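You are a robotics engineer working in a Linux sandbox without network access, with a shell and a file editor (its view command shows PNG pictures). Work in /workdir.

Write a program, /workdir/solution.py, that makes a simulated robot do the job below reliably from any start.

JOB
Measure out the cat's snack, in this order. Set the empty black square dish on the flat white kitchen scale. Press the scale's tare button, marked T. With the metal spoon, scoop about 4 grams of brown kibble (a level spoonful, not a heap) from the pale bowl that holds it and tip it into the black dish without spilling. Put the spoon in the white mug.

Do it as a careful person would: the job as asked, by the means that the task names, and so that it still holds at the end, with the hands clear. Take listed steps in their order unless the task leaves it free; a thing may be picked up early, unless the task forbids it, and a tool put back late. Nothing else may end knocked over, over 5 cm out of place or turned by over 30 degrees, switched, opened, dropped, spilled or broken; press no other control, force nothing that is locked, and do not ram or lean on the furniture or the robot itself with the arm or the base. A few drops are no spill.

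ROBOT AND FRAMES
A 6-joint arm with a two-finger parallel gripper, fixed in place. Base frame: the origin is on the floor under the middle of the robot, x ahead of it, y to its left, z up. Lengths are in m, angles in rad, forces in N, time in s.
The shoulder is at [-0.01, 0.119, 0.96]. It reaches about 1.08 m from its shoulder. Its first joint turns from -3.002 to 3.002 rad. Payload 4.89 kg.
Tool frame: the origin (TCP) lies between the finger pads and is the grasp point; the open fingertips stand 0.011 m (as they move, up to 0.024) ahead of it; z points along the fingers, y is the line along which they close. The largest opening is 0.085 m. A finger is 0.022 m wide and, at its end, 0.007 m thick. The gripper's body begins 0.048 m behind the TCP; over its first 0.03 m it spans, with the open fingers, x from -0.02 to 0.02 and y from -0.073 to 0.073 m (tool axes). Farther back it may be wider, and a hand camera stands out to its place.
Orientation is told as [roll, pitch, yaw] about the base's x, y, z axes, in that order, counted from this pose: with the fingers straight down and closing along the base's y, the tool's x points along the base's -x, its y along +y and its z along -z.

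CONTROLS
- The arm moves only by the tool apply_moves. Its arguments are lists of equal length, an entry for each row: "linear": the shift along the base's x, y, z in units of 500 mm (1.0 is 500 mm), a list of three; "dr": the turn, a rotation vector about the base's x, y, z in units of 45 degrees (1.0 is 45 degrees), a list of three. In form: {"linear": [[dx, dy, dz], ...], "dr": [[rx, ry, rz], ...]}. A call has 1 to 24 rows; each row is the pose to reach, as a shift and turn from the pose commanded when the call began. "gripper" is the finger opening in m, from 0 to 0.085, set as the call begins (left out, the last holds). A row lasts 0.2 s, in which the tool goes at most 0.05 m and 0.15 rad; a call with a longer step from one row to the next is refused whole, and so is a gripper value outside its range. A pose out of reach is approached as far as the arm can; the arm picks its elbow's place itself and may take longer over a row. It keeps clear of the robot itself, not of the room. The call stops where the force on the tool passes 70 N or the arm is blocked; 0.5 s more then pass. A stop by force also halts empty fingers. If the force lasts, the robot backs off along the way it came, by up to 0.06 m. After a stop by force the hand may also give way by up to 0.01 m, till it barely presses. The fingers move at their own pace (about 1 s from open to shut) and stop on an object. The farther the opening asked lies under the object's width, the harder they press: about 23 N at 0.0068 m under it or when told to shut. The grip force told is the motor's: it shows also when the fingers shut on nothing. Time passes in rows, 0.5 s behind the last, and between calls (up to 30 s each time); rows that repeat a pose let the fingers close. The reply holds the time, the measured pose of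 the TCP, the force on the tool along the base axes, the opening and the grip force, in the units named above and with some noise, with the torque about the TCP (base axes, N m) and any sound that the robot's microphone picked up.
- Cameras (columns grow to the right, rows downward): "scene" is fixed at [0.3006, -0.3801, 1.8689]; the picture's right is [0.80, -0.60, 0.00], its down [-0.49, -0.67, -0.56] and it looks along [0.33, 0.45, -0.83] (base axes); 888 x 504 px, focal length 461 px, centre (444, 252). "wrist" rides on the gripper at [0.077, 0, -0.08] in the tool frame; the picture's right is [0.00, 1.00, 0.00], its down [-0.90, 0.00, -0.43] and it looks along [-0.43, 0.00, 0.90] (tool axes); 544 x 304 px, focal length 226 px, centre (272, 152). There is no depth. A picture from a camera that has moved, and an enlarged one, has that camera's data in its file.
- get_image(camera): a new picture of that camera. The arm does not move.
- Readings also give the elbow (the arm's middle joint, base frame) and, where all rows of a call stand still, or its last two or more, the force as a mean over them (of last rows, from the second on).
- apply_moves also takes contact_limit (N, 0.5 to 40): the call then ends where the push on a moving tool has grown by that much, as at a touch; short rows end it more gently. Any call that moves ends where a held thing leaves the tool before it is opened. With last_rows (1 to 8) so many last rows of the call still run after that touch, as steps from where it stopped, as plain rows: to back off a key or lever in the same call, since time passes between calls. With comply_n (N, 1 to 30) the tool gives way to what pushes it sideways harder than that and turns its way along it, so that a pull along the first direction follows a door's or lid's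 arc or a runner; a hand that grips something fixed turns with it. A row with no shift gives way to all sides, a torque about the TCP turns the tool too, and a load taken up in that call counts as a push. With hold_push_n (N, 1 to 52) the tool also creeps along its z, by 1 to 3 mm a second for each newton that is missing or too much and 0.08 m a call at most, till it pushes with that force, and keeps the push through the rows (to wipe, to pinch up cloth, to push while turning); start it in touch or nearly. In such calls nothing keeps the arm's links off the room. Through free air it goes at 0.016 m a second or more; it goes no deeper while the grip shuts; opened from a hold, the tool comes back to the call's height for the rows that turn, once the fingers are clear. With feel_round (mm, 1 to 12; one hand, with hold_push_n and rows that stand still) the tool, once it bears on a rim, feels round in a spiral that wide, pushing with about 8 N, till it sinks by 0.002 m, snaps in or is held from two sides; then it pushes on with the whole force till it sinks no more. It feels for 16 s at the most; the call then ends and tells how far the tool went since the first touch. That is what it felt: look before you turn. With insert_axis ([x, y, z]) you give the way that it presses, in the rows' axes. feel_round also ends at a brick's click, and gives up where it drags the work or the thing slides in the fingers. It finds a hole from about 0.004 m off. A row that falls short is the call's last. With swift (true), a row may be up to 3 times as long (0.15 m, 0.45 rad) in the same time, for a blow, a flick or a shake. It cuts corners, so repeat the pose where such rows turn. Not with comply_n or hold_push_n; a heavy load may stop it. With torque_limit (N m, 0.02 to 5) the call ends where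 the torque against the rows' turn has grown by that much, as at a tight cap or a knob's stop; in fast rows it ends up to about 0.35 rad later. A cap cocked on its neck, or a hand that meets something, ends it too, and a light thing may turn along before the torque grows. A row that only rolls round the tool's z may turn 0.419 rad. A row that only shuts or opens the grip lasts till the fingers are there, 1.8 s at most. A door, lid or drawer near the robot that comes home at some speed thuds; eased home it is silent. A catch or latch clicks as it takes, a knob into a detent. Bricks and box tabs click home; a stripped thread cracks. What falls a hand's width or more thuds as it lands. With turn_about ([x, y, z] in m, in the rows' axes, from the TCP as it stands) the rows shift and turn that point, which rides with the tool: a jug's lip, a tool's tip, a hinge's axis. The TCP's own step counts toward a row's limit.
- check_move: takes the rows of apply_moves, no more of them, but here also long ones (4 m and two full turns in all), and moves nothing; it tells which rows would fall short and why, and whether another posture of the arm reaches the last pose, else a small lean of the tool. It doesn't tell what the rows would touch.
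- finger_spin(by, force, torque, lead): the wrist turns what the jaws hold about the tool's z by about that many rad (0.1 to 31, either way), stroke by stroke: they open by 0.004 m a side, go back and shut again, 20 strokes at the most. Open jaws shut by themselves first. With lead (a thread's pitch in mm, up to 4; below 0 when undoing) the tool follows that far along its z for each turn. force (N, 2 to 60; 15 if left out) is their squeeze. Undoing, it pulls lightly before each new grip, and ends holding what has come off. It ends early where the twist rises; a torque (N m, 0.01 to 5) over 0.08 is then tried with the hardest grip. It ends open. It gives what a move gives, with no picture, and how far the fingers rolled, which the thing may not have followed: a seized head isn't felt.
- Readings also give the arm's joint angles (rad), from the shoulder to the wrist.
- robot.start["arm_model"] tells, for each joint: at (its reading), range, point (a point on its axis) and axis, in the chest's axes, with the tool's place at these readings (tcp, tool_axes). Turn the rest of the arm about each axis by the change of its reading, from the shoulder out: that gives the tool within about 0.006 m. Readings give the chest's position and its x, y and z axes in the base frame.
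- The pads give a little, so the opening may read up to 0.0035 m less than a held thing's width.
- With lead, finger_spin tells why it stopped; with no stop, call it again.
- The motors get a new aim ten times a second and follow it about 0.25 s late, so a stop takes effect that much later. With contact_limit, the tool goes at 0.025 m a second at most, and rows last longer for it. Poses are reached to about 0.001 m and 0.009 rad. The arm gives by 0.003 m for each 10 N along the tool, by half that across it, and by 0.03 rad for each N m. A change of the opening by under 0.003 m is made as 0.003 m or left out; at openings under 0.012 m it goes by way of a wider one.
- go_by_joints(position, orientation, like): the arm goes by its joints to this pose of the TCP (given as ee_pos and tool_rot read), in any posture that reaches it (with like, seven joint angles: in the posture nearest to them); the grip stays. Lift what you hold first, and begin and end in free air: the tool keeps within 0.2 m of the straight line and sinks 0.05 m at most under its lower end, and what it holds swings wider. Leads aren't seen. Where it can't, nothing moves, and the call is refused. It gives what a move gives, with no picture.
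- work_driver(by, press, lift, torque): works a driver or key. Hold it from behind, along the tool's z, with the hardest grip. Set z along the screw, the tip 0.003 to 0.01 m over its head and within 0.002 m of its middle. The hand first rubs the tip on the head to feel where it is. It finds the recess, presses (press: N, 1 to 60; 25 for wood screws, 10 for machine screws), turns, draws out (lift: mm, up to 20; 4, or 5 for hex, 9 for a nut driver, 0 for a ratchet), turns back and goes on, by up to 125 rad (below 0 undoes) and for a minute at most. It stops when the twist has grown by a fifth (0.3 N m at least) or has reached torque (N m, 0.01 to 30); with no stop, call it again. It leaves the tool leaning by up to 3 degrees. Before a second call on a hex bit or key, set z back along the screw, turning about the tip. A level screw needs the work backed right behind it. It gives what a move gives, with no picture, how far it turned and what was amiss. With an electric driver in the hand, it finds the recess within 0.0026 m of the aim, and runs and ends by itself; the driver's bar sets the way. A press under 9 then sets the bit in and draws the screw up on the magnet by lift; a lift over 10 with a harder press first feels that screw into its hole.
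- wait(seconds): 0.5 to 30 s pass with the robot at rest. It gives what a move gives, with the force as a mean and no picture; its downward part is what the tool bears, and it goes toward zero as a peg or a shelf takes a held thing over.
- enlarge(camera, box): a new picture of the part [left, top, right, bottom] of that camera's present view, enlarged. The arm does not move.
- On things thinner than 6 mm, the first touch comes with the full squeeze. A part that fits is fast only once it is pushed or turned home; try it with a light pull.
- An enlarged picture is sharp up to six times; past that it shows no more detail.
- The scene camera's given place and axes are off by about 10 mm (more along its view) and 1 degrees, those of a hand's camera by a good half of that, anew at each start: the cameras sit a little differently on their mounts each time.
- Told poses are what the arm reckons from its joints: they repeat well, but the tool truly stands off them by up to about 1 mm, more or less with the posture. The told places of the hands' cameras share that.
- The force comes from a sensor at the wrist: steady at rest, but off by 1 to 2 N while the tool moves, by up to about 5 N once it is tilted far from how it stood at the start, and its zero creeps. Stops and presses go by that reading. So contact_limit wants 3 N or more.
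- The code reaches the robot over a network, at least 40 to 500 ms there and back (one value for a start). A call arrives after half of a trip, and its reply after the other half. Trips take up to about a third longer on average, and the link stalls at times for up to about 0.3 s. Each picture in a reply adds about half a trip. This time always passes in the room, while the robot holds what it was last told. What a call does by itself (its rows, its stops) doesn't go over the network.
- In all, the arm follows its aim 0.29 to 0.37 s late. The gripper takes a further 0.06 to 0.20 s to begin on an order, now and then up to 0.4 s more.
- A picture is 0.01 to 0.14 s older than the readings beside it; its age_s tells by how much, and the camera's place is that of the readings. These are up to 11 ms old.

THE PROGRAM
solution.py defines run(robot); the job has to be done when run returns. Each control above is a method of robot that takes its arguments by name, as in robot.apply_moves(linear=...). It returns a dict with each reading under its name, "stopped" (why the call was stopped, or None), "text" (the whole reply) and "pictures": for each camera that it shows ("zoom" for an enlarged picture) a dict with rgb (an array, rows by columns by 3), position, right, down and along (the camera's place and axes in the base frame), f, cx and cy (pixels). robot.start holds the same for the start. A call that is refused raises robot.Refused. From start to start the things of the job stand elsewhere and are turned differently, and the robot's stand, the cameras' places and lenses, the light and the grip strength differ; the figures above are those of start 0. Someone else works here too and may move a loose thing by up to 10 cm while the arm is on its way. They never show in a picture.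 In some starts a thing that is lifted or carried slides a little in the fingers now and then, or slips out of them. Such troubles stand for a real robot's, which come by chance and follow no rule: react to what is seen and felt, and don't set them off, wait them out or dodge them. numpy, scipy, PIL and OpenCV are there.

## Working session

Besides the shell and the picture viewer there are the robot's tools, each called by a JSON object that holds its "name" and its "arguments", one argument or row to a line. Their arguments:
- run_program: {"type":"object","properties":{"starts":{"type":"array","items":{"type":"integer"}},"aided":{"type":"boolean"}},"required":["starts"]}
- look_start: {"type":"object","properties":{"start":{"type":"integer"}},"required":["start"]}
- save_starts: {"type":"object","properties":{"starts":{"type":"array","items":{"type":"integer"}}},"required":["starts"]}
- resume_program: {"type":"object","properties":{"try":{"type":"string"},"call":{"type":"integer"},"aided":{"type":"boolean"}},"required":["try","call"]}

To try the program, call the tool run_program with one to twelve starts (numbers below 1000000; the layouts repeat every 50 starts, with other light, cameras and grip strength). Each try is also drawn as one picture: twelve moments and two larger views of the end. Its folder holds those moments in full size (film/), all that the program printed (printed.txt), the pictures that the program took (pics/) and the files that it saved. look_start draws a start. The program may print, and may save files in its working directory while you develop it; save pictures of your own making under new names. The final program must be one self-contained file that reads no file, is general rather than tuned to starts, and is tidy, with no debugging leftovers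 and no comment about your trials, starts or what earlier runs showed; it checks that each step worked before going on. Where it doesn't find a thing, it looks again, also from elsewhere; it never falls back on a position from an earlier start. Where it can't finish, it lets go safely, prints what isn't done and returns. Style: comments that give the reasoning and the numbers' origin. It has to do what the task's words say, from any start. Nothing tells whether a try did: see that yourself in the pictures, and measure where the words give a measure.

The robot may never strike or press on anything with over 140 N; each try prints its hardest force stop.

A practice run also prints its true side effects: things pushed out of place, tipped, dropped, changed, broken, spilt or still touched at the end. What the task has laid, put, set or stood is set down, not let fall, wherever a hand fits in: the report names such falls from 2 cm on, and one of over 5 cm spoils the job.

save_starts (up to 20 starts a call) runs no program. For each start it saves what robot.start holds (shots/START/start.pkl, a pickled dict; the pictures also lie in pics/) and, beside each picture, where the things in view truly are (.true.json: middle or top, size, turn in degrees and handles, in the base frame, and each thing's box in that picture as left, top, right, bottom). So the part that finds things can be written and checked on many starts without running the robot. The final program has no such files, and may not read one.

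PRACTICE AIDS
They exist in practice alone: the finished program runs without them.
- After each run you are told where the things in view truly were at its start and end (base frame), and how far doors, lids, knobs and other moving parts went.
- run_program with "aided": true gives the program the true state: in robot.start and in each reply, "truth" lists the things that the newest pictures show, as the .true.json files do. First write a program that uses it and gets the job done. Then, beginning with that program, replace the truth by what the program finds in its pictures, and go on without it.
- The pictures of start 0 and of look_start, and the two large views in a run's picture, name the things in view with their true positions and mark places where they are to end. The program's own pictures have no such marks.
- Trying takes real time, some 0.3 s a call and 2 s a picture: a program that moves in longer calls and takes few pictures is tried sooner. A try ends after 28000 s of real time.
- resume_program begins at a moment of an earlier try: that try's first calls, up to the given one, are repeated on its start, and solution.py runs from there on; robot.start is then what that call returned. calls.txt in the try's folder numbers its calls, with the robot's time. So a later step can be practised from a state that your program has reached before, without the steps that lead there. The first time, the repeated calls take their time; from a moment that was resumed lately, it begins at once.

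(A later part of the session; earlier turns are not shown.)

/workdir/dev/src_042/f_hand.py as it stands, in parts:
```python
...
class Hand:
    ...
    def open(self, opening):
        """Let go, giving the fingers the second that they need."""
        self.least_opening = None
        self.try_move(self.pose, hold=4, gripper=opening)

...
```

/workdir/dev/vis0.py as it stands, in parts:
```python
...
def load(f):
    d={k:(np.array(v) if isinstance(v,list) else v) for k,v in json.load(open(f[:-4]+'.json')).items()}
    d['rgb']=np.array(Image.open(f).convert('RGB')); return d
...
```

{"name": "run_program", "arguments": {
  "starts": [40,41,42,43,44,45,46,47,48,49]
}}

```text
start 40: the program ran to its end; ended at 250 s after 146 calls; force stops 0; side effects: none; picture: runs/042_start40/film.png
truly, at the start (base frame, m): feeder dish middle [0.604, -0.15, 0.932], turned -74.0 degrees; kitchen scale pan top [0.668, -0.31, 0.928], turned -90.0 degrees; kitchen scale tare button middle [0.564, -0.365, 0.929], slid to -0.0 (shut 0.0, open 0.002); dessert spoon middle [0.645, 0.353, 0.914], turned 119.0 degrees; cat bowl middle [0.594, 0.077, 0.932], turned 109.0 degrees; mug middle [0.816, 0.274, 0.96], turned -120.0 degrees
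truly, at the end (base frame, m): feeder dish middle [0.668, -0.31, 0.95], turned -90.0 degrees; kitchen scale pan top [0.668, -0.31, 0.928], turned -90.0 degrees; kitchen scale tare button middle [0.564, -0.365, 0.929], slid to -0.0 (shut 0.0, open 0.002); cat bowl middle [0.594, 0.076, 0.932], turned 110.0 degrees; mug middle [0.816, 0.274, 0.96], turned -120.0 degrees; kitchen scale middle [0.65, -0.31, 0.919], turned -90.0 degrees; microwave door middle [0.798, -0.409, 1.046], turned to 0.0 degrees (shut 0.0, open 100.0); frother lid middle [0.785, -0.15, 1.098], turned -110.0 degrees; match box middle [0.87, -0.29, 1.184], turned -10.0 degrees; frothing jug middle [0.793, -0.128, 1.022], turned -110.0 degrees; milk frother start button middle [0.727, -0.129, 0.941], slid to -0.0 (shut 0.0, open 0.002); chocolate gift box middle [0.66, -0.54, 0.942], turned -94.0 degrees; milk frother middle [0.785, -0.15, 0.939], turned -110.0 degrees; microwave power dial middle [0.77, -0.639, 1.097], turned to 180.0 degrees (shut 0.0, open 180.0); microwave timer dial middle [0.77, -0.639, 1.004], turned to 0.0 degrees (shut 0.0, open 300.0); popcorn bag middle [0.98, -0.447, 1.212]
truly, parts that move: kitchen scale tare button slides from 0 (shut) to 2 (open) mm: -0 at the start, -0 to 1.3 on the way, -0 at the end; kettle lid turns from 0 (shut) to 82 (open) degrees: -0 at the start, -0 to -0 on the way, -0 at the end; milk frother start button slides from 0 (shut) to 2 (open) mm: -0 at the start, -0 to -0 on the way, -0 at the end; washing machine soap drawer slides from 0 (shut) to 200 (open) mm: 0 at the start, 0 to 0 on the way, 0 at the end; microwave door turns from 0 (shut) to 100 (open) degrees: 0 at the start, 0 to 0 on the way, 0 at the end; microwave power dial turns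 from 0 (shut) to 180 (open) degrees: 180 at the start, 180 to 180 on the way, 180 at the end; microwave turntable turns from 0 (shut) to 90 (open) degrees: 0 at the start, 0 to 0 on the way, 0 at the end; microwave timer dial turns from 0 (shut) to 300 (open) degrees: 0 at the start, 0 to 0 on the way, 0 at the end
Done: the scale shows 4 g, and the spoon is in the mug.

start 41: the program ran to its end; ended at 109 s after 56 calls; force stops 0; side effects: feeder dish1 doesn't lie flat; picture: runs/042_start41/film.png
truly, at the start (base frame, m): feeder dish middle [0.638, -0.076, 0.932], turned 85.0 degrees; kitchen scale pan top [0.718, -0.26, 0.928], turned -90.0 degrees; kitchen scale tare button middle [0.614, -0.315, 0.929], slid to -0.0 (shut 0.0, open 0.002); dessert spoon middle [0.708, 0.396, 0.914], turned -23.0 degrees; cat bowl middle [0.649, 0.094, 0.932], turned -161.0 degrees; mug middle [0.866, 0.324, 0.96], turned -120.0 degrees
truly, at the end (base frame, m): feeder dish middle [0.759, 0.099, 0.953], turned 100.0 degrees; kitchen scale pan top [0.718, -0.26, 0.928], turned -90.0 degrees; kitchen scale tare button middle [0.614, -0.315, 0.929], slid to -0.0 (shut 0.0, open 0.002); dessert spoon middle [0.708, 0.396, 0.914], turned -23.0 degrees; cat bowl middle [0.649, 0.094, 0.932], turned -161.0 degrees; mug middle [0.866, 0.324, 0.96], turned -120.0 degrees; short glass middle [0.78, 0.78, 0.946], turned -90.0 degrees; dish brush middle [0.91, 0.66, 0.928], turned -20.0 degrees; dishwasher program dial middle [0.518, 0.572, 0.767], turned to 0.0 degrees (shut 0.0, open 240.0); small tray middle [0.885, 0.36, 0.916], turned -85.0 degrees; sponge middle [0.97, 0.82, 0.924]
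truly, parts that move: kitchen scale tare button slides from 0 (shut) to 2 (open) mm: -0 at the start, -0 to -0 on the way, -0 at the end; kettle lid turns from 0 (shut) to 82 (open) degrees: -0 at the start, -0 to -0 on the way, -0 at the end; milk frother start button slides from 0 (shut) to 2 (open) mm: -0 at the start, -0 to -0 on the way, -0 at the end; washing machine program dial turns from 0 (shut) to 315 (open) degrees: 0 at the start, 0 to 0 on the way, 0 at the end; microwave door turns from 0 (shut) to 100 (open) degrees: 0 at the start, 0 to 0 on the way, 0 at the end; microwave power dial turns from 0 (shut) to 180 (open) degrees: 180 at the start, 180 to 180 on the way, 180 at the end; microwave turntable turns from 0 (shut) to 90 (open) degrees: 0 at the start, 0 to 0 on the way, 0 at the end; microwave timer dial turns from 0 (shut) to 300 (open) degrees: 0 at the start, 0 to 0 on the way, 0 at the end
Stopping: the arm was stopped on its way.
Not done: setting the dish on the scale; taring the scale; measuring out 4 g of kibble; putting the spoon in the mug. The scale last showed 0 g.

start 42: the program ran to its end; ended at 212 s after 117 calls; force stops 0; side effects: none; picture: runs/042_start42/film.png
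truly, at the start (base frame, m): feeder dish middle [0.617, -0.079, 0.932], turned -110.0 degrees; kitchen scale pan top [0.668, -0.31, 0.928], turned -90.0 degrees; kitchen scale tare button middle [0.564, -0.365, 0.929], slid to -0.0 (shut 0.0, open 0.002); dessert spoon middle [0.579, 0.339, 0.914], turned 5.0 degrees; cat bowl middle [0.622, 0.099, 0.932], turned -103.0 degrees; mug middle [0.816, 0.274, 0.96], turned -120.0 degrees; frother lid middle [0.785, -0.15, 1.098], turned -110.0 degrees; frothing jug middle [0.793, -0.128, 1.022], turned -110.0 degrees; milk frother start button middle [0.727, -0.129, 0.941], slid to -0.0 (shut 0.0, open 0.002); kettle lid middle [0.868, 0.118, 1.125], turned to -0.0 degrees (shut 0.0, open 82.0); milk frother middle [0.785, -0.15, 0.939], turned -110.0 degrees; kitchen scale middle [0.65, -0.31, 0.919], turned -90.0 degrees; match box middle [0.87, -0.29, 1.184], turned -10.0 degrees
truly, at the end (base frame, m): feeder dish middle [0.669, -0.309, 0.95], turned -90.0 degrees; kitchen scale pan top [0.668, -0.31, 0.928], turned -90.0 degrees; kitchen scale tare button middle [0.564, -0.365, 0.929], slid to -0.0 (shut 0.0, open 0.002); dessert spoon middle [0.847, 0.286, 0.995], turned -6.0 degrees; cat bowl middle [0.622, 0.099, 0.932], turned -103.0 degrees; mug middle [0.816, 0.274, 0.96], turned -120.0 degrees; kitchen scale middle [0.65, -0.31, 0.919], turned -90.0 degrees; microwave door middle [0.798, -0.409, 1.046], turned to 0.0 degrees (shut 0.0, open 100.0); frother lid middle [0.785, -0.15, 1.098], turned -110.0 degrees; match box middle [0.87, -0.29, 1.184], turned -10.0 degrees; frothing jug middle [0.793, -0.128, 1.022], turned -110.0 degrees; milk frother start button middle [0.727, -0.129, 0.941], slid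 to -0.0 (shut 0.0, open 0.002); chocolate gift box middle [0.66, -0.54, 0.942], turned -94.0 degrees; milk frother middle [0.785, -0.15, 0.939], turned -110.0 degrees; microwave power dial middle [0.77, -0.639, 1.097], turned to 180.0 degrees (shut 0.0, open 180.0); microwave timer dial middle [0.77, -0.639, 1.004], turned to 0.0 degrees (shut 0.0, open 300.0)
truly, parts that move: kitchen scale tare button slides from 0 (shut) to 2 (open) mm: -0 at the start, -0 to 1.4 on the way, -0 at the end; milk frother start button slides from 0 (shut) to 2 (open) mm: -0 at the start, -0 to -0 on the way, -0 at the end; kettle lid turns from 0 (shut) to 82 (open) degrees: -0 at the start, -0 to -0 on the way, -0 at the end; washing machine soap drawer slides from 0 (shut) to 200 (open) mm: 0 at the start, 0 to 0 on the way, 0 at the end; microwave door turns from 0 (shut) to 100 (open) degrees: 0 at the start, 0 to 0 on the way, 0 at the end; microwave power dial turns from 0 (shut) to 180 (open) degrees: 180 at the start, 180 to 180 on the way, 180 at the end; microwave turntable turns from 0 (shut) to 90 (open) degrees: 0 at the start, 0 to 0 on the way, 0 at the end; microwave timer dial turns from 0 (shut) to 300 (open) degrees: 0 at the start, 0 to 0 on the way, 0 at the end
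Done: the scale shows 4 g, and the spoon is in the mug.

start 43: the program ran to its end; ended at 222 s after 132 calls; force stops 0; side effects: none; picture: runs/042_start43/film.png
truly, at the start (base frame, m): feeder dish middle [0.602, -0.076, 0.932], turned 141.0 degrees; kitchen scale pan top [0.668, -0.26, 0.928], turned -90.0 degrees; kitchen scale tare button middle [0.564, -0.315, 0.929], slid to -0.0 (shut 0.0, open 0.002); dessert spoon middle [0.614, 0.418, 0.914], turned 59.0 degrees; cat bowl middle [0.601, 0.155, 0.932], turned 90.0 degrees; mug middle [0.816, 0.324, 0.96], turned -120.0 degrees
truly, at the end (base frame, m): feeder dish middle [0.669, -0.261, 0.95], turned -180.0 degrees; kitchen scale pan top [0.668, -0.26, 0.928], turned -90.0 degrees; kitchen scale tare button middle [0.564, -0.315, 0.929], slid to -0.0 (shut 0.0, open 0.002); dessert spoon middle [0.843, 0.33, 0.992], turned 60.0 degrees; cat bowl middle [0.601, 0.155, 0.932], turned 90.0 degrees; mug middle [0.816, 0.324, 0.96], turned -120.0 degrees; kitchen scale middle [0.65, -0.26, 0.919], turned -90.0 degrees; microwave door middle [0.798, -0.359, 1.046], turned to 0.0 degrees (shut 0.0, open 100.0); frother lid middle [0.785, -0.1, 1.098], turned -110.0 degrees; match box middle [0.87, -0.24, 1.184], turned -10.0 degrees; frothing jug middle [0.793, -0.078, 1.022], turned -110.0 degrees; milk frother start button middle [0.727, -0.079, 0.941], slid to -0.0 (shut 0.0, open 0.002); chocolate gift box middle [0.66, -0.49, 0.942], turned -94.0 degrees; milk frother middle [0.785, -0.1, 0.939], turned -110.0 degrees; microwave power dial middle [0.77, -0.589, 1.097], turned to 180.0 degrees (shut 0.0, open 180.0); microwave timer dial middle [0.77, -0.589,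 1.004], turned to 0.0 degrees (shut 0.0, open 300.0)
truly, parts that move: kitchen scale tare button slides from 0 (shut) to 2 (open) mm: -0 at the start, -0 to 1.6 on the way, -0 at the end; kettle lid turns from 0 (shut) to 82 (open) degrees: -0 at the start, -0 to -0 on the way, -0 at the end; milk frother start button slides from 0 (shut) to 2 (open) mm: -0 at the start, -0 to -0 on the way, -0 at the end; washing machine soap drawer slides from 0 (shut) to 200 (open) mm: 0 at the start, 0 to 0 on the way, 0 at the end; microwave door turns from 0 (shut) to 100 (open) degrees: 0 at the start, 0 to 0 on the way, 0 at the end; microwave power dial turns from 0 (shut) to 180 (open) degrees: 180 at the start, 180 to 180 on the way, 180 at the end; microwave timer dial turns from 0 (shut) to 300 (open) degrees: 0 at the start, 0 to 0 on the way, 0 at the end; microwave turntable turns from 0 (shut) to 90 (open) degrees: 0 at the start, 0 to 0 on the way, 0 at the end
Looking again: the dish is not where it was.
Done: the scale shows 4 g, and the spoon is in the mug.

start 44: the program ran to its end; ended at 354 s after 204 calls; force stops 0; side effects: none; picture: runs/042_start44/film.png
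truly, at the start (base frame, m): feeder dish middle [0.576, -0.119, 0.932], turned -127.0 degrees; kitchen scale pan top [0.668, -0.31, 0.928], turned -90.0 degrees; kitchen scale tare button middle [0.564, -0.365, 0.929], slid to -0.0 (shut 0.0, open 0.002); dessert spoon middle [0.604, 0.366, 0.914], turned -110.0 degrees; cat bowl middle [0.608, 0.06, 0.932], turned 34.0 degrees; mug middle [0.816, 0.274, 0.96], turned -120.0 degrees
truly, at the end (base frame, m): feeder dish middle [0.669, -0.31, 0.95], turned -90.0 degrees; kitchen scale pan top [0.668, -0.31, 0.928], turned -90.0 degrees; kitchen scale tare button middle [0.564, -0.365, 0.929], slid to -0.0 (shut 0.0, open 0.002); dessert spoon middle [0.847, 0.285, 0.994], turned -42.0 degrees; cat bowl middle [0.608, 0.06, 0.932], turned 34.0 degrees; mug middle [0.816, 0.274, 0.96], turned -120.0 degrees; kitchen scale middle [0.65, -0.31, 0.919], turned -90.0 degrees; microwave door middle [0.798, -0.409, 1.046], turned to 0.0 degrees (shut 0.0, open 100.0); frother lid middle [0.785, -0.15, 1.098], turned -110.0 degrees; match box middle [0.87, -0.29, 1.184], turned -10.0 degrees; frothing jug middle [0.793, -0.128, 1.022], turned -110.0 degrees; milk frother start button middle [0.727, -0.129, 0.941], slid to -0.0 (shut 0.0, open 0.002); chocolate gift box middle [0.66, -0.54, 0.942], turned -94.0 degrees; milk frother middle [0.785, -0.15, 0.939], turned -110.0 degrees; microwave power dial middle [0.77, -0.639, 1.097], turned to 180.0 degrees (shut 0.0, open 180.0); microwave timer dial middle [0.77, -0.639, 1.004], turned to 0.0 degrees (shut 0.0, open 300.0)
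truly, parts that move: kitchen scale tare button slides from 0 (shut) to 2 (open) mm: -0 at the start, -0 to 1.1 on the way, -0 at the end; kettle lid turns from 0 (shut) to 82 (open) degrees: -0 at the start, -0 to -0 on the way, -0 at the end; milk frother start button slides from 0 (shut) to 2 (open) mm: -0 at the start, -0 to -0 on the way, -0 at the end; washing machine soap drawer slides from 0 (shut) to 200 (open) mm: 0 at the start, 0 to 0 on the way, 0 at the end; microwave door turns from 0 (shut) to 100 (open) degrees: 0 at the start, 0 to 0 on the way, 0 at the end; microwave power dial turns from 0 (shut) to 180 (open) degrees: 180 at the start, 180 to 180 on the way, 180 at the end; microwave turntable turns from 0 (shut) to 90 (open) degrees: 0 at the start, 0 to 0 on the way, 0 at the end; microwave timer dial turns from 0 (shut) to 300 (open) degrees: 0 at the start, 0 to 0 on the way, 0 at the end
Looking again: the held thing slipped out.
Looking again: the held thing slipped out.
Done: the scale shows 4 g, and the spoon is in the mug.

start 45: the program ran to its end; ended at 237 s after 126 calls; force stops 0; side effects: none; picture: runs/042_start45/film.png
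truly, at the start (base frame, m): feeder dish middle [0.628, -0.087, 0.932], turned -138.0 degrees; kitchen scale pan top [0.718, -0.26, 0.928], turned -90.0 degrees; kitchen scale tare button middle [0.614, -0.315, 0.929], slid to -0.0 (shut 0.0, open 0.002); dessert spoon middle [0.638, 0.409, 0.914], turned 173.0 degrees; cat bowl middle [0.669, 0.21, 0.932], turned -23.0 degrees; mug middle [0.866, 0.324, 0.96], turned -120.0 degrees; frother lid middle [0.835, -0.1, 1.098], turned -110.0 degrees
truly, at the end (base frame, m): feeder dish middle [0.72, -0.26, 0.95], turned -90.0 degrees; kitchen scale pan top [0.718, -0.26, 0.928], turned -90.0 degrees; kitchen scale tare button middle [0.614, -0.315, 0.929], slid to -0.0 (shut 0.0, open 0.002); dessert spoon middle [0.897, 0.335, 0.995], turned -33.0 degrees; cat bowl middle [0.669, 0.21, 0.932], turned -23.0 degrees; mug middle [0.866, 0.324, 0.96], turned -120.0 degrees; kitchen scale middle [0.7, -0.26, 0.919], turned -90.0 degrees; microwave door middle [0.848, -0.359, 1.046], turned to 0.0 degrees (shut 0.0, open 100.0); frother lid middle [0.835, -0.1, 1.098], turned -110.0 degrees; match box middle [0.92, -0.24, 1.184], turned -10.0 degrees; frothing jug middle [0.843, -0.078, 1.022], turned -110.0 degrees; milk frother start button middle [0.777, -0.079, 0.941], slid to -0.0 (shut 0.0, open 0.002); chocolate gift box middle [0.71, -0.49, 0.942], turned -94.0 degrees; milk frother middle [0.835, -0.1, 0.939], turned -110.0 degrees; microwave power dial middle [0.82, -0.589, 1.097], turned to 180.0 degrees (shut 0.0, open 180.0); microwave timer dial middle [0.82, -0.589, 1.004], turned to 0.0 degrees (shut 0.0, open 300.0)
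truly, parts that move: kitchen scale tare button slides from 0 (shut) to 2 (open) mm: -0 at the start, -0 to 1 on the way, -0 at the end; kettle lid turns from 0 (shut) to 82 (open) degrees: -0 at the start, -0 to -0 on the way, -0 at the end; milk frother start button slides from 0 (shut) to 2 (open) mm: -0 at the start, -0 to -0 on the way, -0 at the end; washing machine program dial turns from 0 (shut) to 315 (open) degrees: 0 at the start, 0 to 0 on the way, 0 at the end; microwave door turns from 0 (shut) to 100 (open) degrees: 0 at the start, 0 to 0 on the way, 0 at the end; microwave power dial turns from 0 (shut) to 180 (open) degrees: 180 at the start, 180 to 180 on the way, 180 at the end; microwave turntable turns from 0 (shut) to 90 (open) degrees: 0 at the start, 0 to 0 on the way, 0 at the end; microwave timer dial turns from 0 (shut) to 300 (open) degrees: 0 at the start, 0 to 0 on the way, 0 at the end
Done: the scale shows 4 g, and the spoon is in the mug.

start 46: the program ran to its end; ended at 367 s after 201 calls; force stops 0; side effects: none; picture: runs/042_start46/film.png
truly, at the start (base frame, m): feeder dish middle [0.628, -0.103, 0.932], turned -74.0 degrees; kitchen scale pan top [0.668, -0.31, 0.928], turned -90.0 degrees; kitchen scale tare button middle [0.564, -0.365, 0.929], slid to -0.0 (shut 0.0, open 0.002); dessert spoon middle [0.65, 0.363, 0.914], turned -12.0 degrees; cat bowl middle [0.615, 0.093, 0.932], turned -124.0 degrees; mug middle [0.816, 0.274, 0.96], turned -120.0 degrees; kitchen scale middle [0.65, -0.31, 0.919], turned -90.0 degrees; frother lid middle [0.785, -0.15, 1.098], turned -110.0 degrees; microwave door middle [0.798, -0.409, 1.046], turned to 0.0 degrees (shut 0.0, open 100.0); match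 box middle [0.87, -0.29, 1.184], turned -10.0 degrees; frothing jug middle [0.793, -0.128, 1.022], turned -110.0 degrees; milk frother start button middle [0.727, -0.129, 0.941], slid to -0.0 (shut 0.0, open 0.002); chocolate gift box middle [0.66, -0.54, 0.942], turned -94.0 degrees; milk frother middle [0.785, -0.15, 0.939], turned -110.0 degrees
truly, at the end (base frame, m): feeder dish middle [0.669, -0.309, 0.95], turned -90.0 degrees; kitchen scale pan top [0.668, -0.31, 0.928], turned -90.0 degrees; kitchen scale tare button middle [0.564, -0.365, 0.929], slid to -0.0 (shut 0.0, open 0.002); dessert spoon middle [0.843, 0.282, 0.992], turned 74.0 degrees; cat bowl middle [0.615, 0.093, 0.932], turned -124.0 degrees; mug middle [0.816, 0.274, 0.96], turned -120.0 degrees; kitchen scale middle [0.65, -0.31, 0.919], turned -90.0 degrees; microwave door middle [0.798, -0.409, 1.046], turned to 0.0 degrees (shut 0.0, open 100.0); frother lid middle [0.785, -0.15, 1.098], turned -110.0 degrees; match box middle [0.87, -0.29, 1.184], turned -10.0 degrees; frothing jug middle [0.793, -0.128, 1.022], turned -110.0 degrees; milk frother start button middle [0.727, -0.129, 0.941], slid to -0.0 (shut 0.0, open 0.002); chocolate gift box middle [0.66, -0.54, 0.942], turned -94.0 degrees; milk frother middle [0.785, -0.15, 0.939], turned -110.0 degrees; microwave timer dial middle [0.77, -0.639, 1.004], turned to 0.0 degrees (shut 0.0, open 300.0); popcorn bag middle [0.98, -0.447, 1.212]
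truly, parts that move: kitchen scale tare button slides from 0 (shut) to 2 (open) mm: -0 at the start, -0 to 1.5 on the way, -0 at the end; microwave door turns from 0 (shut) to 100 (open) degrees: 0 at the start, 0 to 0 on the way, 0 at the end; milk frother start button slides from 0 (shut) to 2 (open) mm: -0 at the start, -0 to -0 on the way, -0 at the end; kettle lid turns from 0 (shut) to 82 (open) degrees: -0 at the start, -0 to -0 on the way, -0 at the end; dishwasher start button slides from 0 (shut) to 2 (open) mm: -0 at the start, -0 to -0 on the way, -0 at the end; washing machine soap drawer slides from 0 (shut) to 200 (open) mm: 0 at the start, 0 to 0 on the way, 0 at the end; microwave power dial turns from 0 (shut) to 180 (open) degrees: 180 at the start, 180 to 180 on the way, 180 at the end; washing machine program dial turns from 0 (shut) to 315 (open) degrees: 0 at the start, 0 to 0 on the way, 0 at the end
Done: the scale shows 4 g, and the spoon is in the mug.

start 47: the program ran to its end; ended at 195 s after 116 calls; force stops 0; side effects: none; picture: runs/042_start47/film.png
truly, at the start (base frame, m): feeder dish middle [0.605, -0.063, 0.932], turned -172.0 degrees; kitchen scale pan top [0.668, -0.31, 0.928], turned -90.0 degrees; kitchen scale tare button middle [0.564, -0.365, 0.929], slid to -0.0 (shut 0.0, open 0.002); dessert spoon middle [0.612, 0.324, 0.914], turned -176.0 degrees; cat bowl middle [0.597, 0.131, 0.932], turned -29.0 degrees; mug middle [0.816, 0.274, 0.96], turned -120.0 degrees
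truly, at the end (base frame, m): feeder dish middle [0.667, -0.308, 0.95], turned -180.0 degrees; kitchen scale pan top [0.668, -0.31, 0.928], turned -90.0 degrees; kitchen scale tare button middle [0.564, -0.365, 0.929], slid to -0.0 (shut 0.0, open 0.002); dessert spoon middle [0.847, 0.286, 0.995], turned -2.0 degrees; cat bowl middle [0.597, 0.131, 0.932], turned -29.0 degrees; mug middle [0.816, 0.274, 0.96], turned -120.0 degrees; kitchen scale middle [0.65, -0.31, 0.919], turned -90.0 degrees; microwave door middle [0.798, -0.409, 1.046], turned to 0.0 degrees (shut 0.0, open 100.0); frother lid middle [0.785, -0.15, 1.098], turned -110.0 degrees; match box middle [0.87, -0.29, 1.184], turned -10.0 degrees; frothing jug middle [0.793, -0.128, 1.022], turned -110.0 degrees; milk frother start button middle [0.727, -0.129, 0.941], slid to -0.0 (shut 0.0, open 0.002); chocolate gift box middle [0.66, -0.54, 0.942], turned -94.0 degrees; milk frother middle [0.785, -0.15, 0.939], turned -110.0 degrees; microwave power dial middle [0.77, -0.638, 1.097], turned to 180.0 degrees (shut 0.0, open 180.0); microwave timer dial middle [0.77, -0.638, 1.004], turned to 0.0 degrees (shut 0.0, open 300.0)
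truly, parts that move: kitchen scale tare button slides from 0 (shut) to 2 (open) mm: -0 at the start, -0 to 1.4 on the way, -0 at the end; kettle lid turns from 0 (shut) to 82 (open) degrees: -0 at the start, -0 to -0 on the way, -0 at the end; milk frother start button slides from 0 (shut) to 2 (open) mm: -0 at the start, -0 to -0 on the way, -0 at the end; washing machine soap drawer slides from 0 (shut) to 200 (open) mm: 0 at the start, 0 to 0 on the way, 0 at the end; microwave door turns from 0 (shut) to 100 (open) degrees: 0 at the start, 0 to 0 on the way, 0 at the end; microwave power dial turns from 0 (shut) to 180 (open) degrees: 180 at the start, 180 to 180 on the way, 180 at the end; microwave turntable turns from 0 (shut) to 90 (open) degrees: 0 at the start, 0 to 0 on the way, 0 at the end; microwave timer dial turns from 0 (shut) to 300 (open) degrees: 0 at the start, 0 to 0 on the way, 0 at the end
Done: the scale shows 4 g, and the spoon is in the mug.

start 48: the program ran to its end; ended at 209 s after 117 calls; force stops 0; side effects: none; picture: runs/042_start48/film.png
truly, at the start (base frame, m): feeder dish middle [0.574, -0.098, 0.932], turned 105.0 degrees; kitchen scale pan top [0.668, -0.31, 0.928], turned -90.0 degrees; kitchen scale tare button middle [0.564, -0.365, 0.929], slid to -0.0 (shut 0.0, open 0.002); dessert spoon middle [0.594, 0.279, 0.914], turned -107.0 degrees; cat bowl middle [0.609, 0.111, 0.932], turned 142.0 degrees; mug middle [0.816, 0.274, 0.96], turned -120.0 degrees; frother lid middle [0.785, -0.15, 1.098], turned -110.0 degrees; kitchen scale middle [0.65, -0.31, 0.919], turned -90.0 degrees
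truly, at the end (base frame, m): feeder dish middle [0.669, -0.31, 0.95], turned 90.0 degrees; kitchen scale pan top [0.668, -0.31, 0.928], turned -90.0 degrees; kitchen scale tare button middle [0.564, -0.365, 0.929], slid to -0.0 (shut 0.0, open 0.002); dessert spoon middle [0.843, 0.281, 0.992], turned 62.0 degrees; cat bowl middle [0.609, 0.111, 0.932], turned 142.0 degrees; mug middle [0.816, 0.274, 0.96], turned -120.0 degrees; kitchen scale middle [0.65, -0.31, 0.919], turned -90.0 degrees; microwave door middle [0.798, -0.409, 1.046], turned to 0.0 degrees (shut 0.0, open 100.0); frother lid middle [0.785, -0.15, 1.098], turned -110.0 degrees; match box middle [0.87, -0.29, 1.184], turned -10.0 degrees; frothing jug middle [0.793, -0.128, 1.022], turned -110.0 degrees; milk frother start button middle [0.727, -0.129, 0.941], slid to -0.0 (shut 0.0, open 0.002); chocolate gift box middle [0.66, -0.54, 0.942], turned -94.0 degrees; milk frother middle [0.785, -0.15, 0.939], turned -110.0 degrees; microwave power dial middle [0.77, -0.638, 1.097], turned to 180.0 degrees (shut 0.0, open 180.0); microwave timer dial middle [0.77, -0.638, 1.004], turned to 0.0 degrees (shut 0.0, open 300.0)
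truly, parts that move: kitchen scale tare button slides from 0 (shut) to 2 (open) mm: -0 at the start, -0 to 1 on the way, -0 at the end; kettle lid turns from 0 (shut) to 82 (open) degrees: -0 at the start, -0 to -0 on the way, -0 at the end; dishwasher start button slides from 0 (shut) to 2 (open) mm: -0 at the start, -0 to -0 on the way, -0 at the end; milk frother start button slides from 0 (shut) to 2 (open) mm: -0 at the start, -0 to -0 on the way, -0 at the end; washing machine soap drawer slides from 0 (shut) to 200 (open) mm: 0 at the start, 0 to 0 on the way, 0 at the end; microwave door turns from 0 (shut) to 100 (open) degrees: 0 at the start, 0 to 0 on the way, 0 at the end; microwave power dial turns from 0 (shut) to 180 (open) degrees: 180 at the start, 180 to 180 on the way, 180 at the end; washing machine program dial turns from 0 (shut) to 315 (open) degrees: 0 at the start, 0 to 0 on the way, 0 at the end
Done: the scale shows 4 g, and the spoon is in the mug.

start 49: the program ran to its end; ended at 270 s after 137 calls; force stops 0; side effects: none; picture: runs/042_start49/film.png
truly, at the start (base frame, m): feeder dish middle [0.634, -0.039, 0.932], turned -79.0 degrees; kitchen scale pan top [0.718, -0.26, 0.928], turned -90.0 degrees; kitchen scale tare button middle [0.614, -0.315, 0.929], slid to -0.0 (shut 0.0, open 0.002); dessert spoon middle [0.621, 0.395, 0.914], turned 7.0 degrees; cat bowl middle [0.637, 0.183, 0.932], turned -117.0 degrees; mug middle [0.866, 0.324, 0.96], turned -120.0 degrees
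truly, at the end (base frame, m): feeder dish middle [0.719, -0.261, 0.95], turned -90.0 degrees; kitchen scale pan top [0.718, -0.26, 0.928], turned -90.0 degrees; kitchen scale tare button middle [0.614, -0.315, 0.929], slid to -0.0 (shut 0.0, open 0.002); dessert spoon middle [0.896, 0.337, 0.995], turned -5.0 degrees; cat bowl middle [0.637, 0.183, 0.932], turned -117.0 degrees; mug middle [0.866, 0.324, 0.96], turned -120.0 degrees; kitchen scale middle [0.7, -0.26, 0.919], turned -90.0 degrees; microwave door middle [0.848, -0.359, 1.046], turned to 0.0 degrees (shut 0.0, open 100.0); frother lid middle [0.835, -0.1, 1.098], turned -110.0 degrees; match box middle [0.92, -0.24, 1.184], turned -10.0 degrees; frothing jug middle [0.843, -0.078, 1.022], turned -110.0 degrees; milk frother start button middle [0.777, -0.079, 0.941], slid to -0.0 (shut 0.0, open 0.002); chocolate gift box middle [0.71, -0.49, 0.942], turned -94.0 degrees; milk frother middle [0.835, -0.1, 0.939], turned -110.0 degrees; microwave power dial middle [0.82, -0.589, 1.097], turned to 180.0 degrees (shut 0.0, open 180.0); microwave timer dial middle [0.82, -0.589, 1.004], turned to 0.0 degrees (shut 0.0, open 300.0)
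truly, parts that move: kitchen scale tare button slides from 0 (shut) to 2 (open) mm: -0 at the start, -0 to 0.8 on the way, -0 at the end; kettle lid turns from 0 (shut) to 82 (open) degrees: -0 at the start, -0 to -0 on the way, -0 at the end; milk frother start button slides from 0 (shut) to 2 (open) mm: -0 at the start, -0 to -0 on the way, -0 at the end; washing machine program dial turns from 0 (shut) to 315 (open) degrees: 0 at the start, 0 to 0 on the way, 0 at the end; microwave door turns from 0 (shut) to 100 (open) degrees: 0 at the start, 0 to 0 on the way, 0 at the end; microwave power dial turns from 0 (shut) to 180 (open) degrees: 180 at the start, 180 to 180 on the way, 180 at the end; microwave turntable turns from 0 (shut) to 90 (open) degrees: 0 at the start, 0 to 0 on the way, 0 at the end; microwave timer dial turns from 0 (shut) to 300 (open) degrees: 0 at the start, 0 to 0 on the way, 0 at the end
Done: the scale shows 4 g, and the spoon is in the mug.
```

View /workdir/runs/042_start41/film.png

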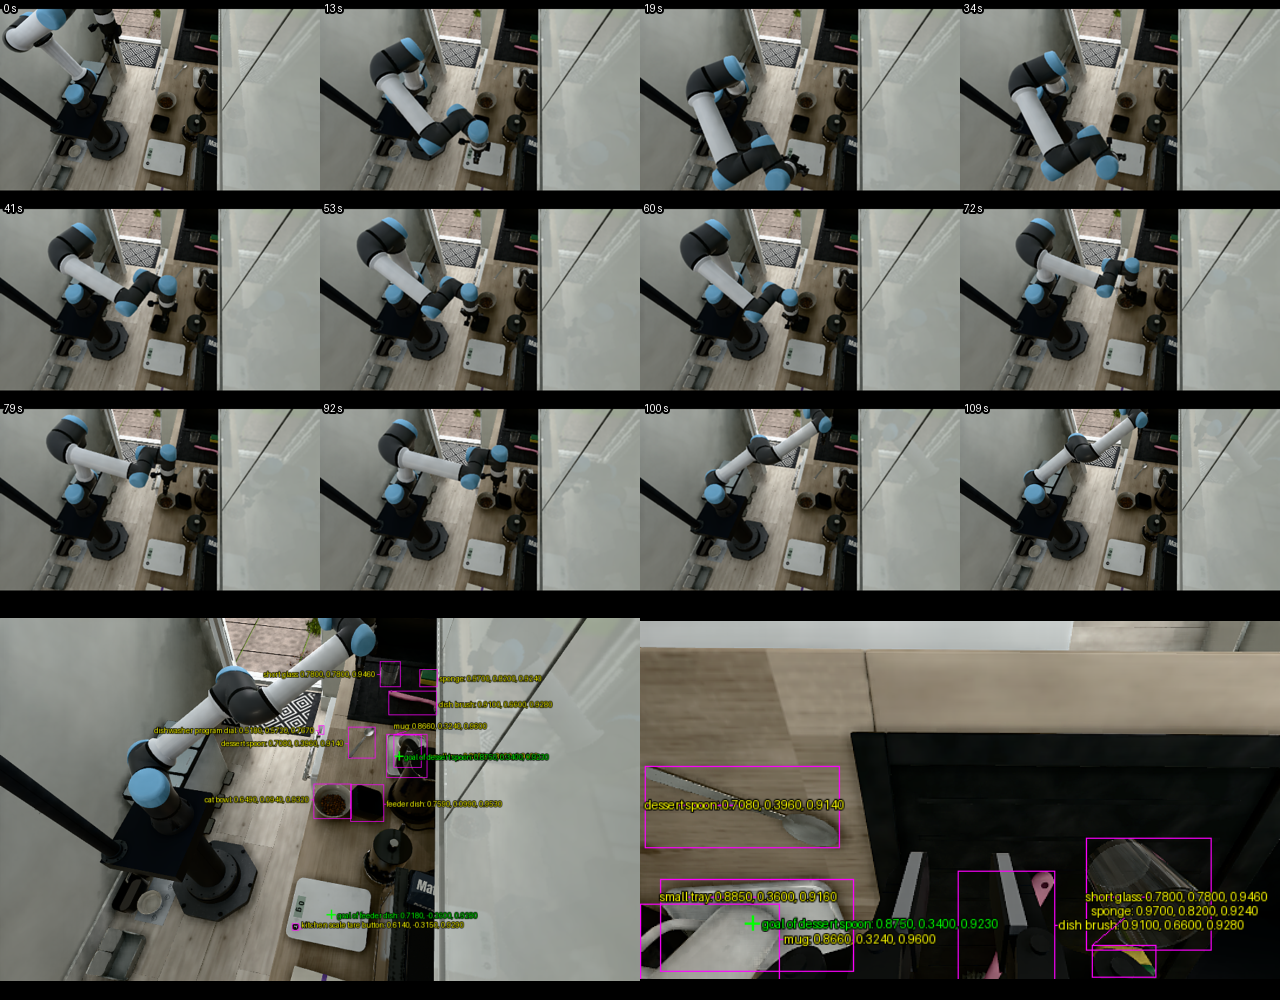

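```bash
cd /workdir && tail -32 runs/042_start41/calls.txt | tr '\n' ';'; ls runs/042_start41/pics/*.png | xargs -n1 basename | tr '\n' ' '
```

```text
25 45.4 s get_image;26 47.0 s apply_moves;27 47.4 s get_image;28 53.3 s apply_moves;29 53.8 s get_image;30 56.9 s apply_moves;31 59.9 s apply_moves;32 62.0 s apply_moves;33 65.3 s apply_moves;34 65.8 s get_image;35 67.2 s apply_moves;36 69.8 s apply_moves;37 72.5 s apply_moves;38 74.3 s apply_moves;39 78.9 s apply_moves;40 79.4 s get_image;41 82.1 s apply_moves;42 82.5 s get_image;43 86.0 s apply_moves;44 86.4 s get_image;45 88.2 s apply_moves;46 88.6 s get_image;47 91.9 s apply_moves;48 92.3 s get_image;49 95.8 s apply_moves;50 96.3 s get_image;51 99.7 s apply_moves;52 100.1 s get_image;53 102.6 s apply_moves;54 104.7 s apply_moves;55 106.1 s apply_moves;56 108.3 s apply_moves;000_scene.png 000_wrist.png 002_wrist.png 005_wrist.png 007_wrist.png 008_zoom.png 011_wrist.png 013_wrist.png 016_wrist.png 018_wrist.png 021_wrist.png 023_wrist.png 026_wrist.png 029_wrist.png 031_wrist.png 034_wrist.png 037_wrist.png 044_wrist.png 052_wrist.png 054_wrist.png 057_wrist.png 059_wrist.png 062_wrist.png 064_wrist.png 067_wrist.png 
```

```bash
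cd /workdir && python - <<'E'
from PIL import Image, ImageDraw
import json, numpy as np
names='029_wrist 031_wrist 034_wrist 037_wrist 044_wrist 052_wrist 054_wrist 057_wrist'.split()
W=Image.new('RGB',(1088,304*4))
for i,n in enumerate(names):
    im=Image.open(f'runs/042_start41/pics/{n}.png').convert('RGB').point(lambda v:int(255*(v/255)**0.7)); ImageDraw.Draw(im).text((4,4),n,fill=(255,255,0))
    W.paste(im,((i%2)*544,(i//2)*304))
    print(n, np.round(json.load(open(f'runs/042_start41/pics/{n}.json'))['position'],3))
W.save('view/a.png')
E
```

```text
029_wrist [ 0.594 -0.075  1.15 ]
031_wrist [0.621 0.109 1.152]
034_wrist [0.604 0.095 1.15 ]
037_wrist [ 0.582 -0.148  1.074]
044_wrist [0.665 0.032 1.083]
052_wrist [0.566 0.108 1.15 ]
054_wrist [0.608 0.108 1.182]
057_wrist [ 0.593 -0.076  1.151]
```

View /workdir/view/a.png

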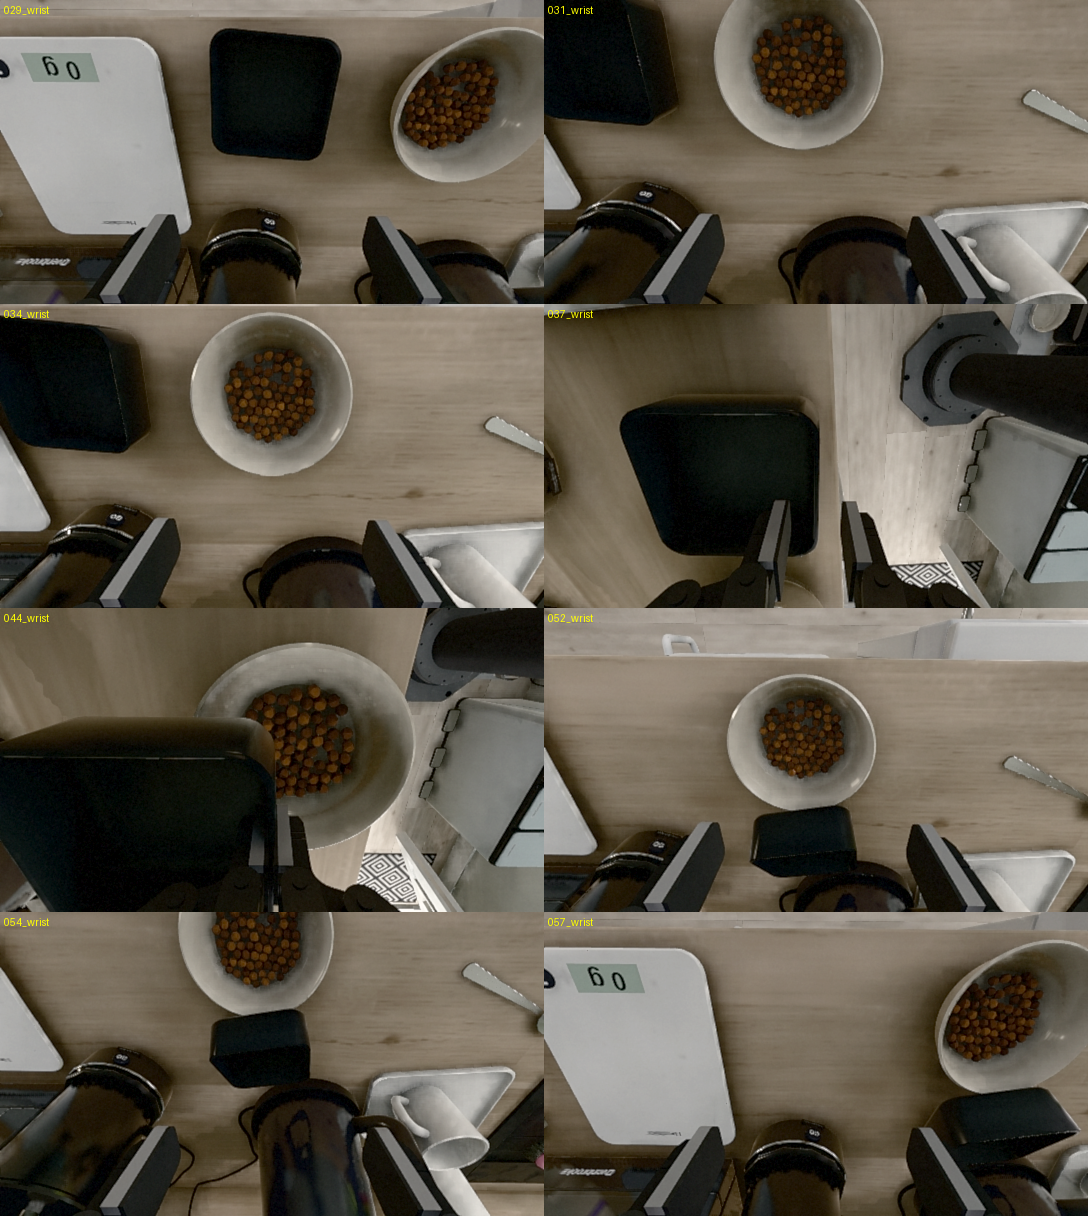

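```bash
cd /workdir && cat dev/ds.py | head -50; python - <<'E'
from PIL import Image, ImageDraw
import json, numpy as np
names='002_wrist 005_wrist 007_wrist 008_zoom 011_wrist 013_wrist 016_wrist 018_wrist 021_wrist 023_wrist 026_wrist 000_scene'.split()
W=Image.new('RGB',(1200,224*4))
for i,n in enumerate(names):
    im=Image.open(f'runs/042_start41/pics/{n}.png').convert('RGB').point(lambda v:int(255*(v/255)**0.7)).resize((400,224)); ImageDraw.Draw(im).text((4,4),n,fill=(255,255,0))
    W.paste(im,((i%3)*400,(i//3)*224))
    print(n, np.round(json.load(open(f'runs/042_start41/pics/{n}.json'))['position'],3))
W.save('view/a.png')
E
```

```text
import pickle,glob,numpy as np,cv2,sys,os
G={}
def load_src(parts):
    src=''.join(open('/workdir/src/'+p).read() for p in parts)
    exec(compile(src,'src','exec'),G); return G
def datasets():
    out={}
    for f in sorted(glob.glob('/workdir/runs/01[34]_start*/data.pkl')):
        out[int(f.split('start')[1].split('/')[0])]=pickle.load(open(f,'rb'))
    return dict(sorted(out.items()))
def truth(e,name):
    for t in e['truth']:
        if t['name']==name: return t
def mont(ims,cols,out,scale=1):
    h=max(i.shape[0] for i in ims); w=max(i.shape[1] for i in ims)
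    rows=(len(ims)+cols-1)//cols
    M=np.zeros((rows*h,cols*w,3),np.uint8)
    for k,i in enumerate(ims):
        if i.ndim==2: i=np.dstack([i]*3)
        M[k//cols*h:k//cols*h+i.shape[0],k%cols*w:k%cols*w+i.shape[1]]=np.clip(i,0,255)
    if scale!=1: M=cv2.resize(M,None,fx=scale,fy=scale,interpolation=cv2.INTER_AREA if scale<1 else cv2.INTER_CUBIC)
    cv2.imwrite('/workdir/view/'+out+'.png',M[...,::-1])
class FakeHand:
    def __init__(s,e): s.at=e['at']; s.axes=e['axes']; s.opening=e['opening']; s.held_points=None
def view(e,mount):
    return G['View'](e['pic'],mount,G['Hand'].blockers(FakeHand(e)))
def unview(d):
    v=G['View'].__new__(G['View']); v.__dict__.update(d); v.rgb=np.asarray(d['picture']['rgb'],np.float32); return v
def draw(v,O=None,f=None,gamma=0.75):
    im=(255*(v.rgb/255)**gamma).copy()
    cv2.drawContours(im,cv2.findContours(1-v.clear,cv2.RETR_LIST,cv2.CHAIN_APPROX_NONE)[0],-1,(255,0,0),1)
    if f is not None:
        for p in v.pixels(O.silhouette(v,f[0],f[1])[0]): cv2.circle(im,(int(round(p[0])),int(round(p[1]))),1,(0,255,0),-1)
    return im
ALL=['a_head.py','b_view.py','c_scale.py','d_things.py','f_hand.py','g_job.py']
002_wrist [0.46  0.344 1.263]
005_wrist [0.456 0.044 1.263]
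007_wrist [ 0.452 -0.287  1.263]
008_zoom [ 0.452 -0.286  1.263]
011_wrist [ 0.59  -0.258  1.105]
013_wrist [ 0.563 -0.404  1.138]
016_wrist [ 0.634 -0.418  1.069]
018_wrist [ 0.624 -0.254  1.118]
021_wrist [ 0.534 -0.142  1.108]
023_wrist [ 0.64  -0.158  1.09 ]
026_wrist [ 0.621 -0.25   1.128]
000_scene [ 0.721 -0.458  1.859]
```

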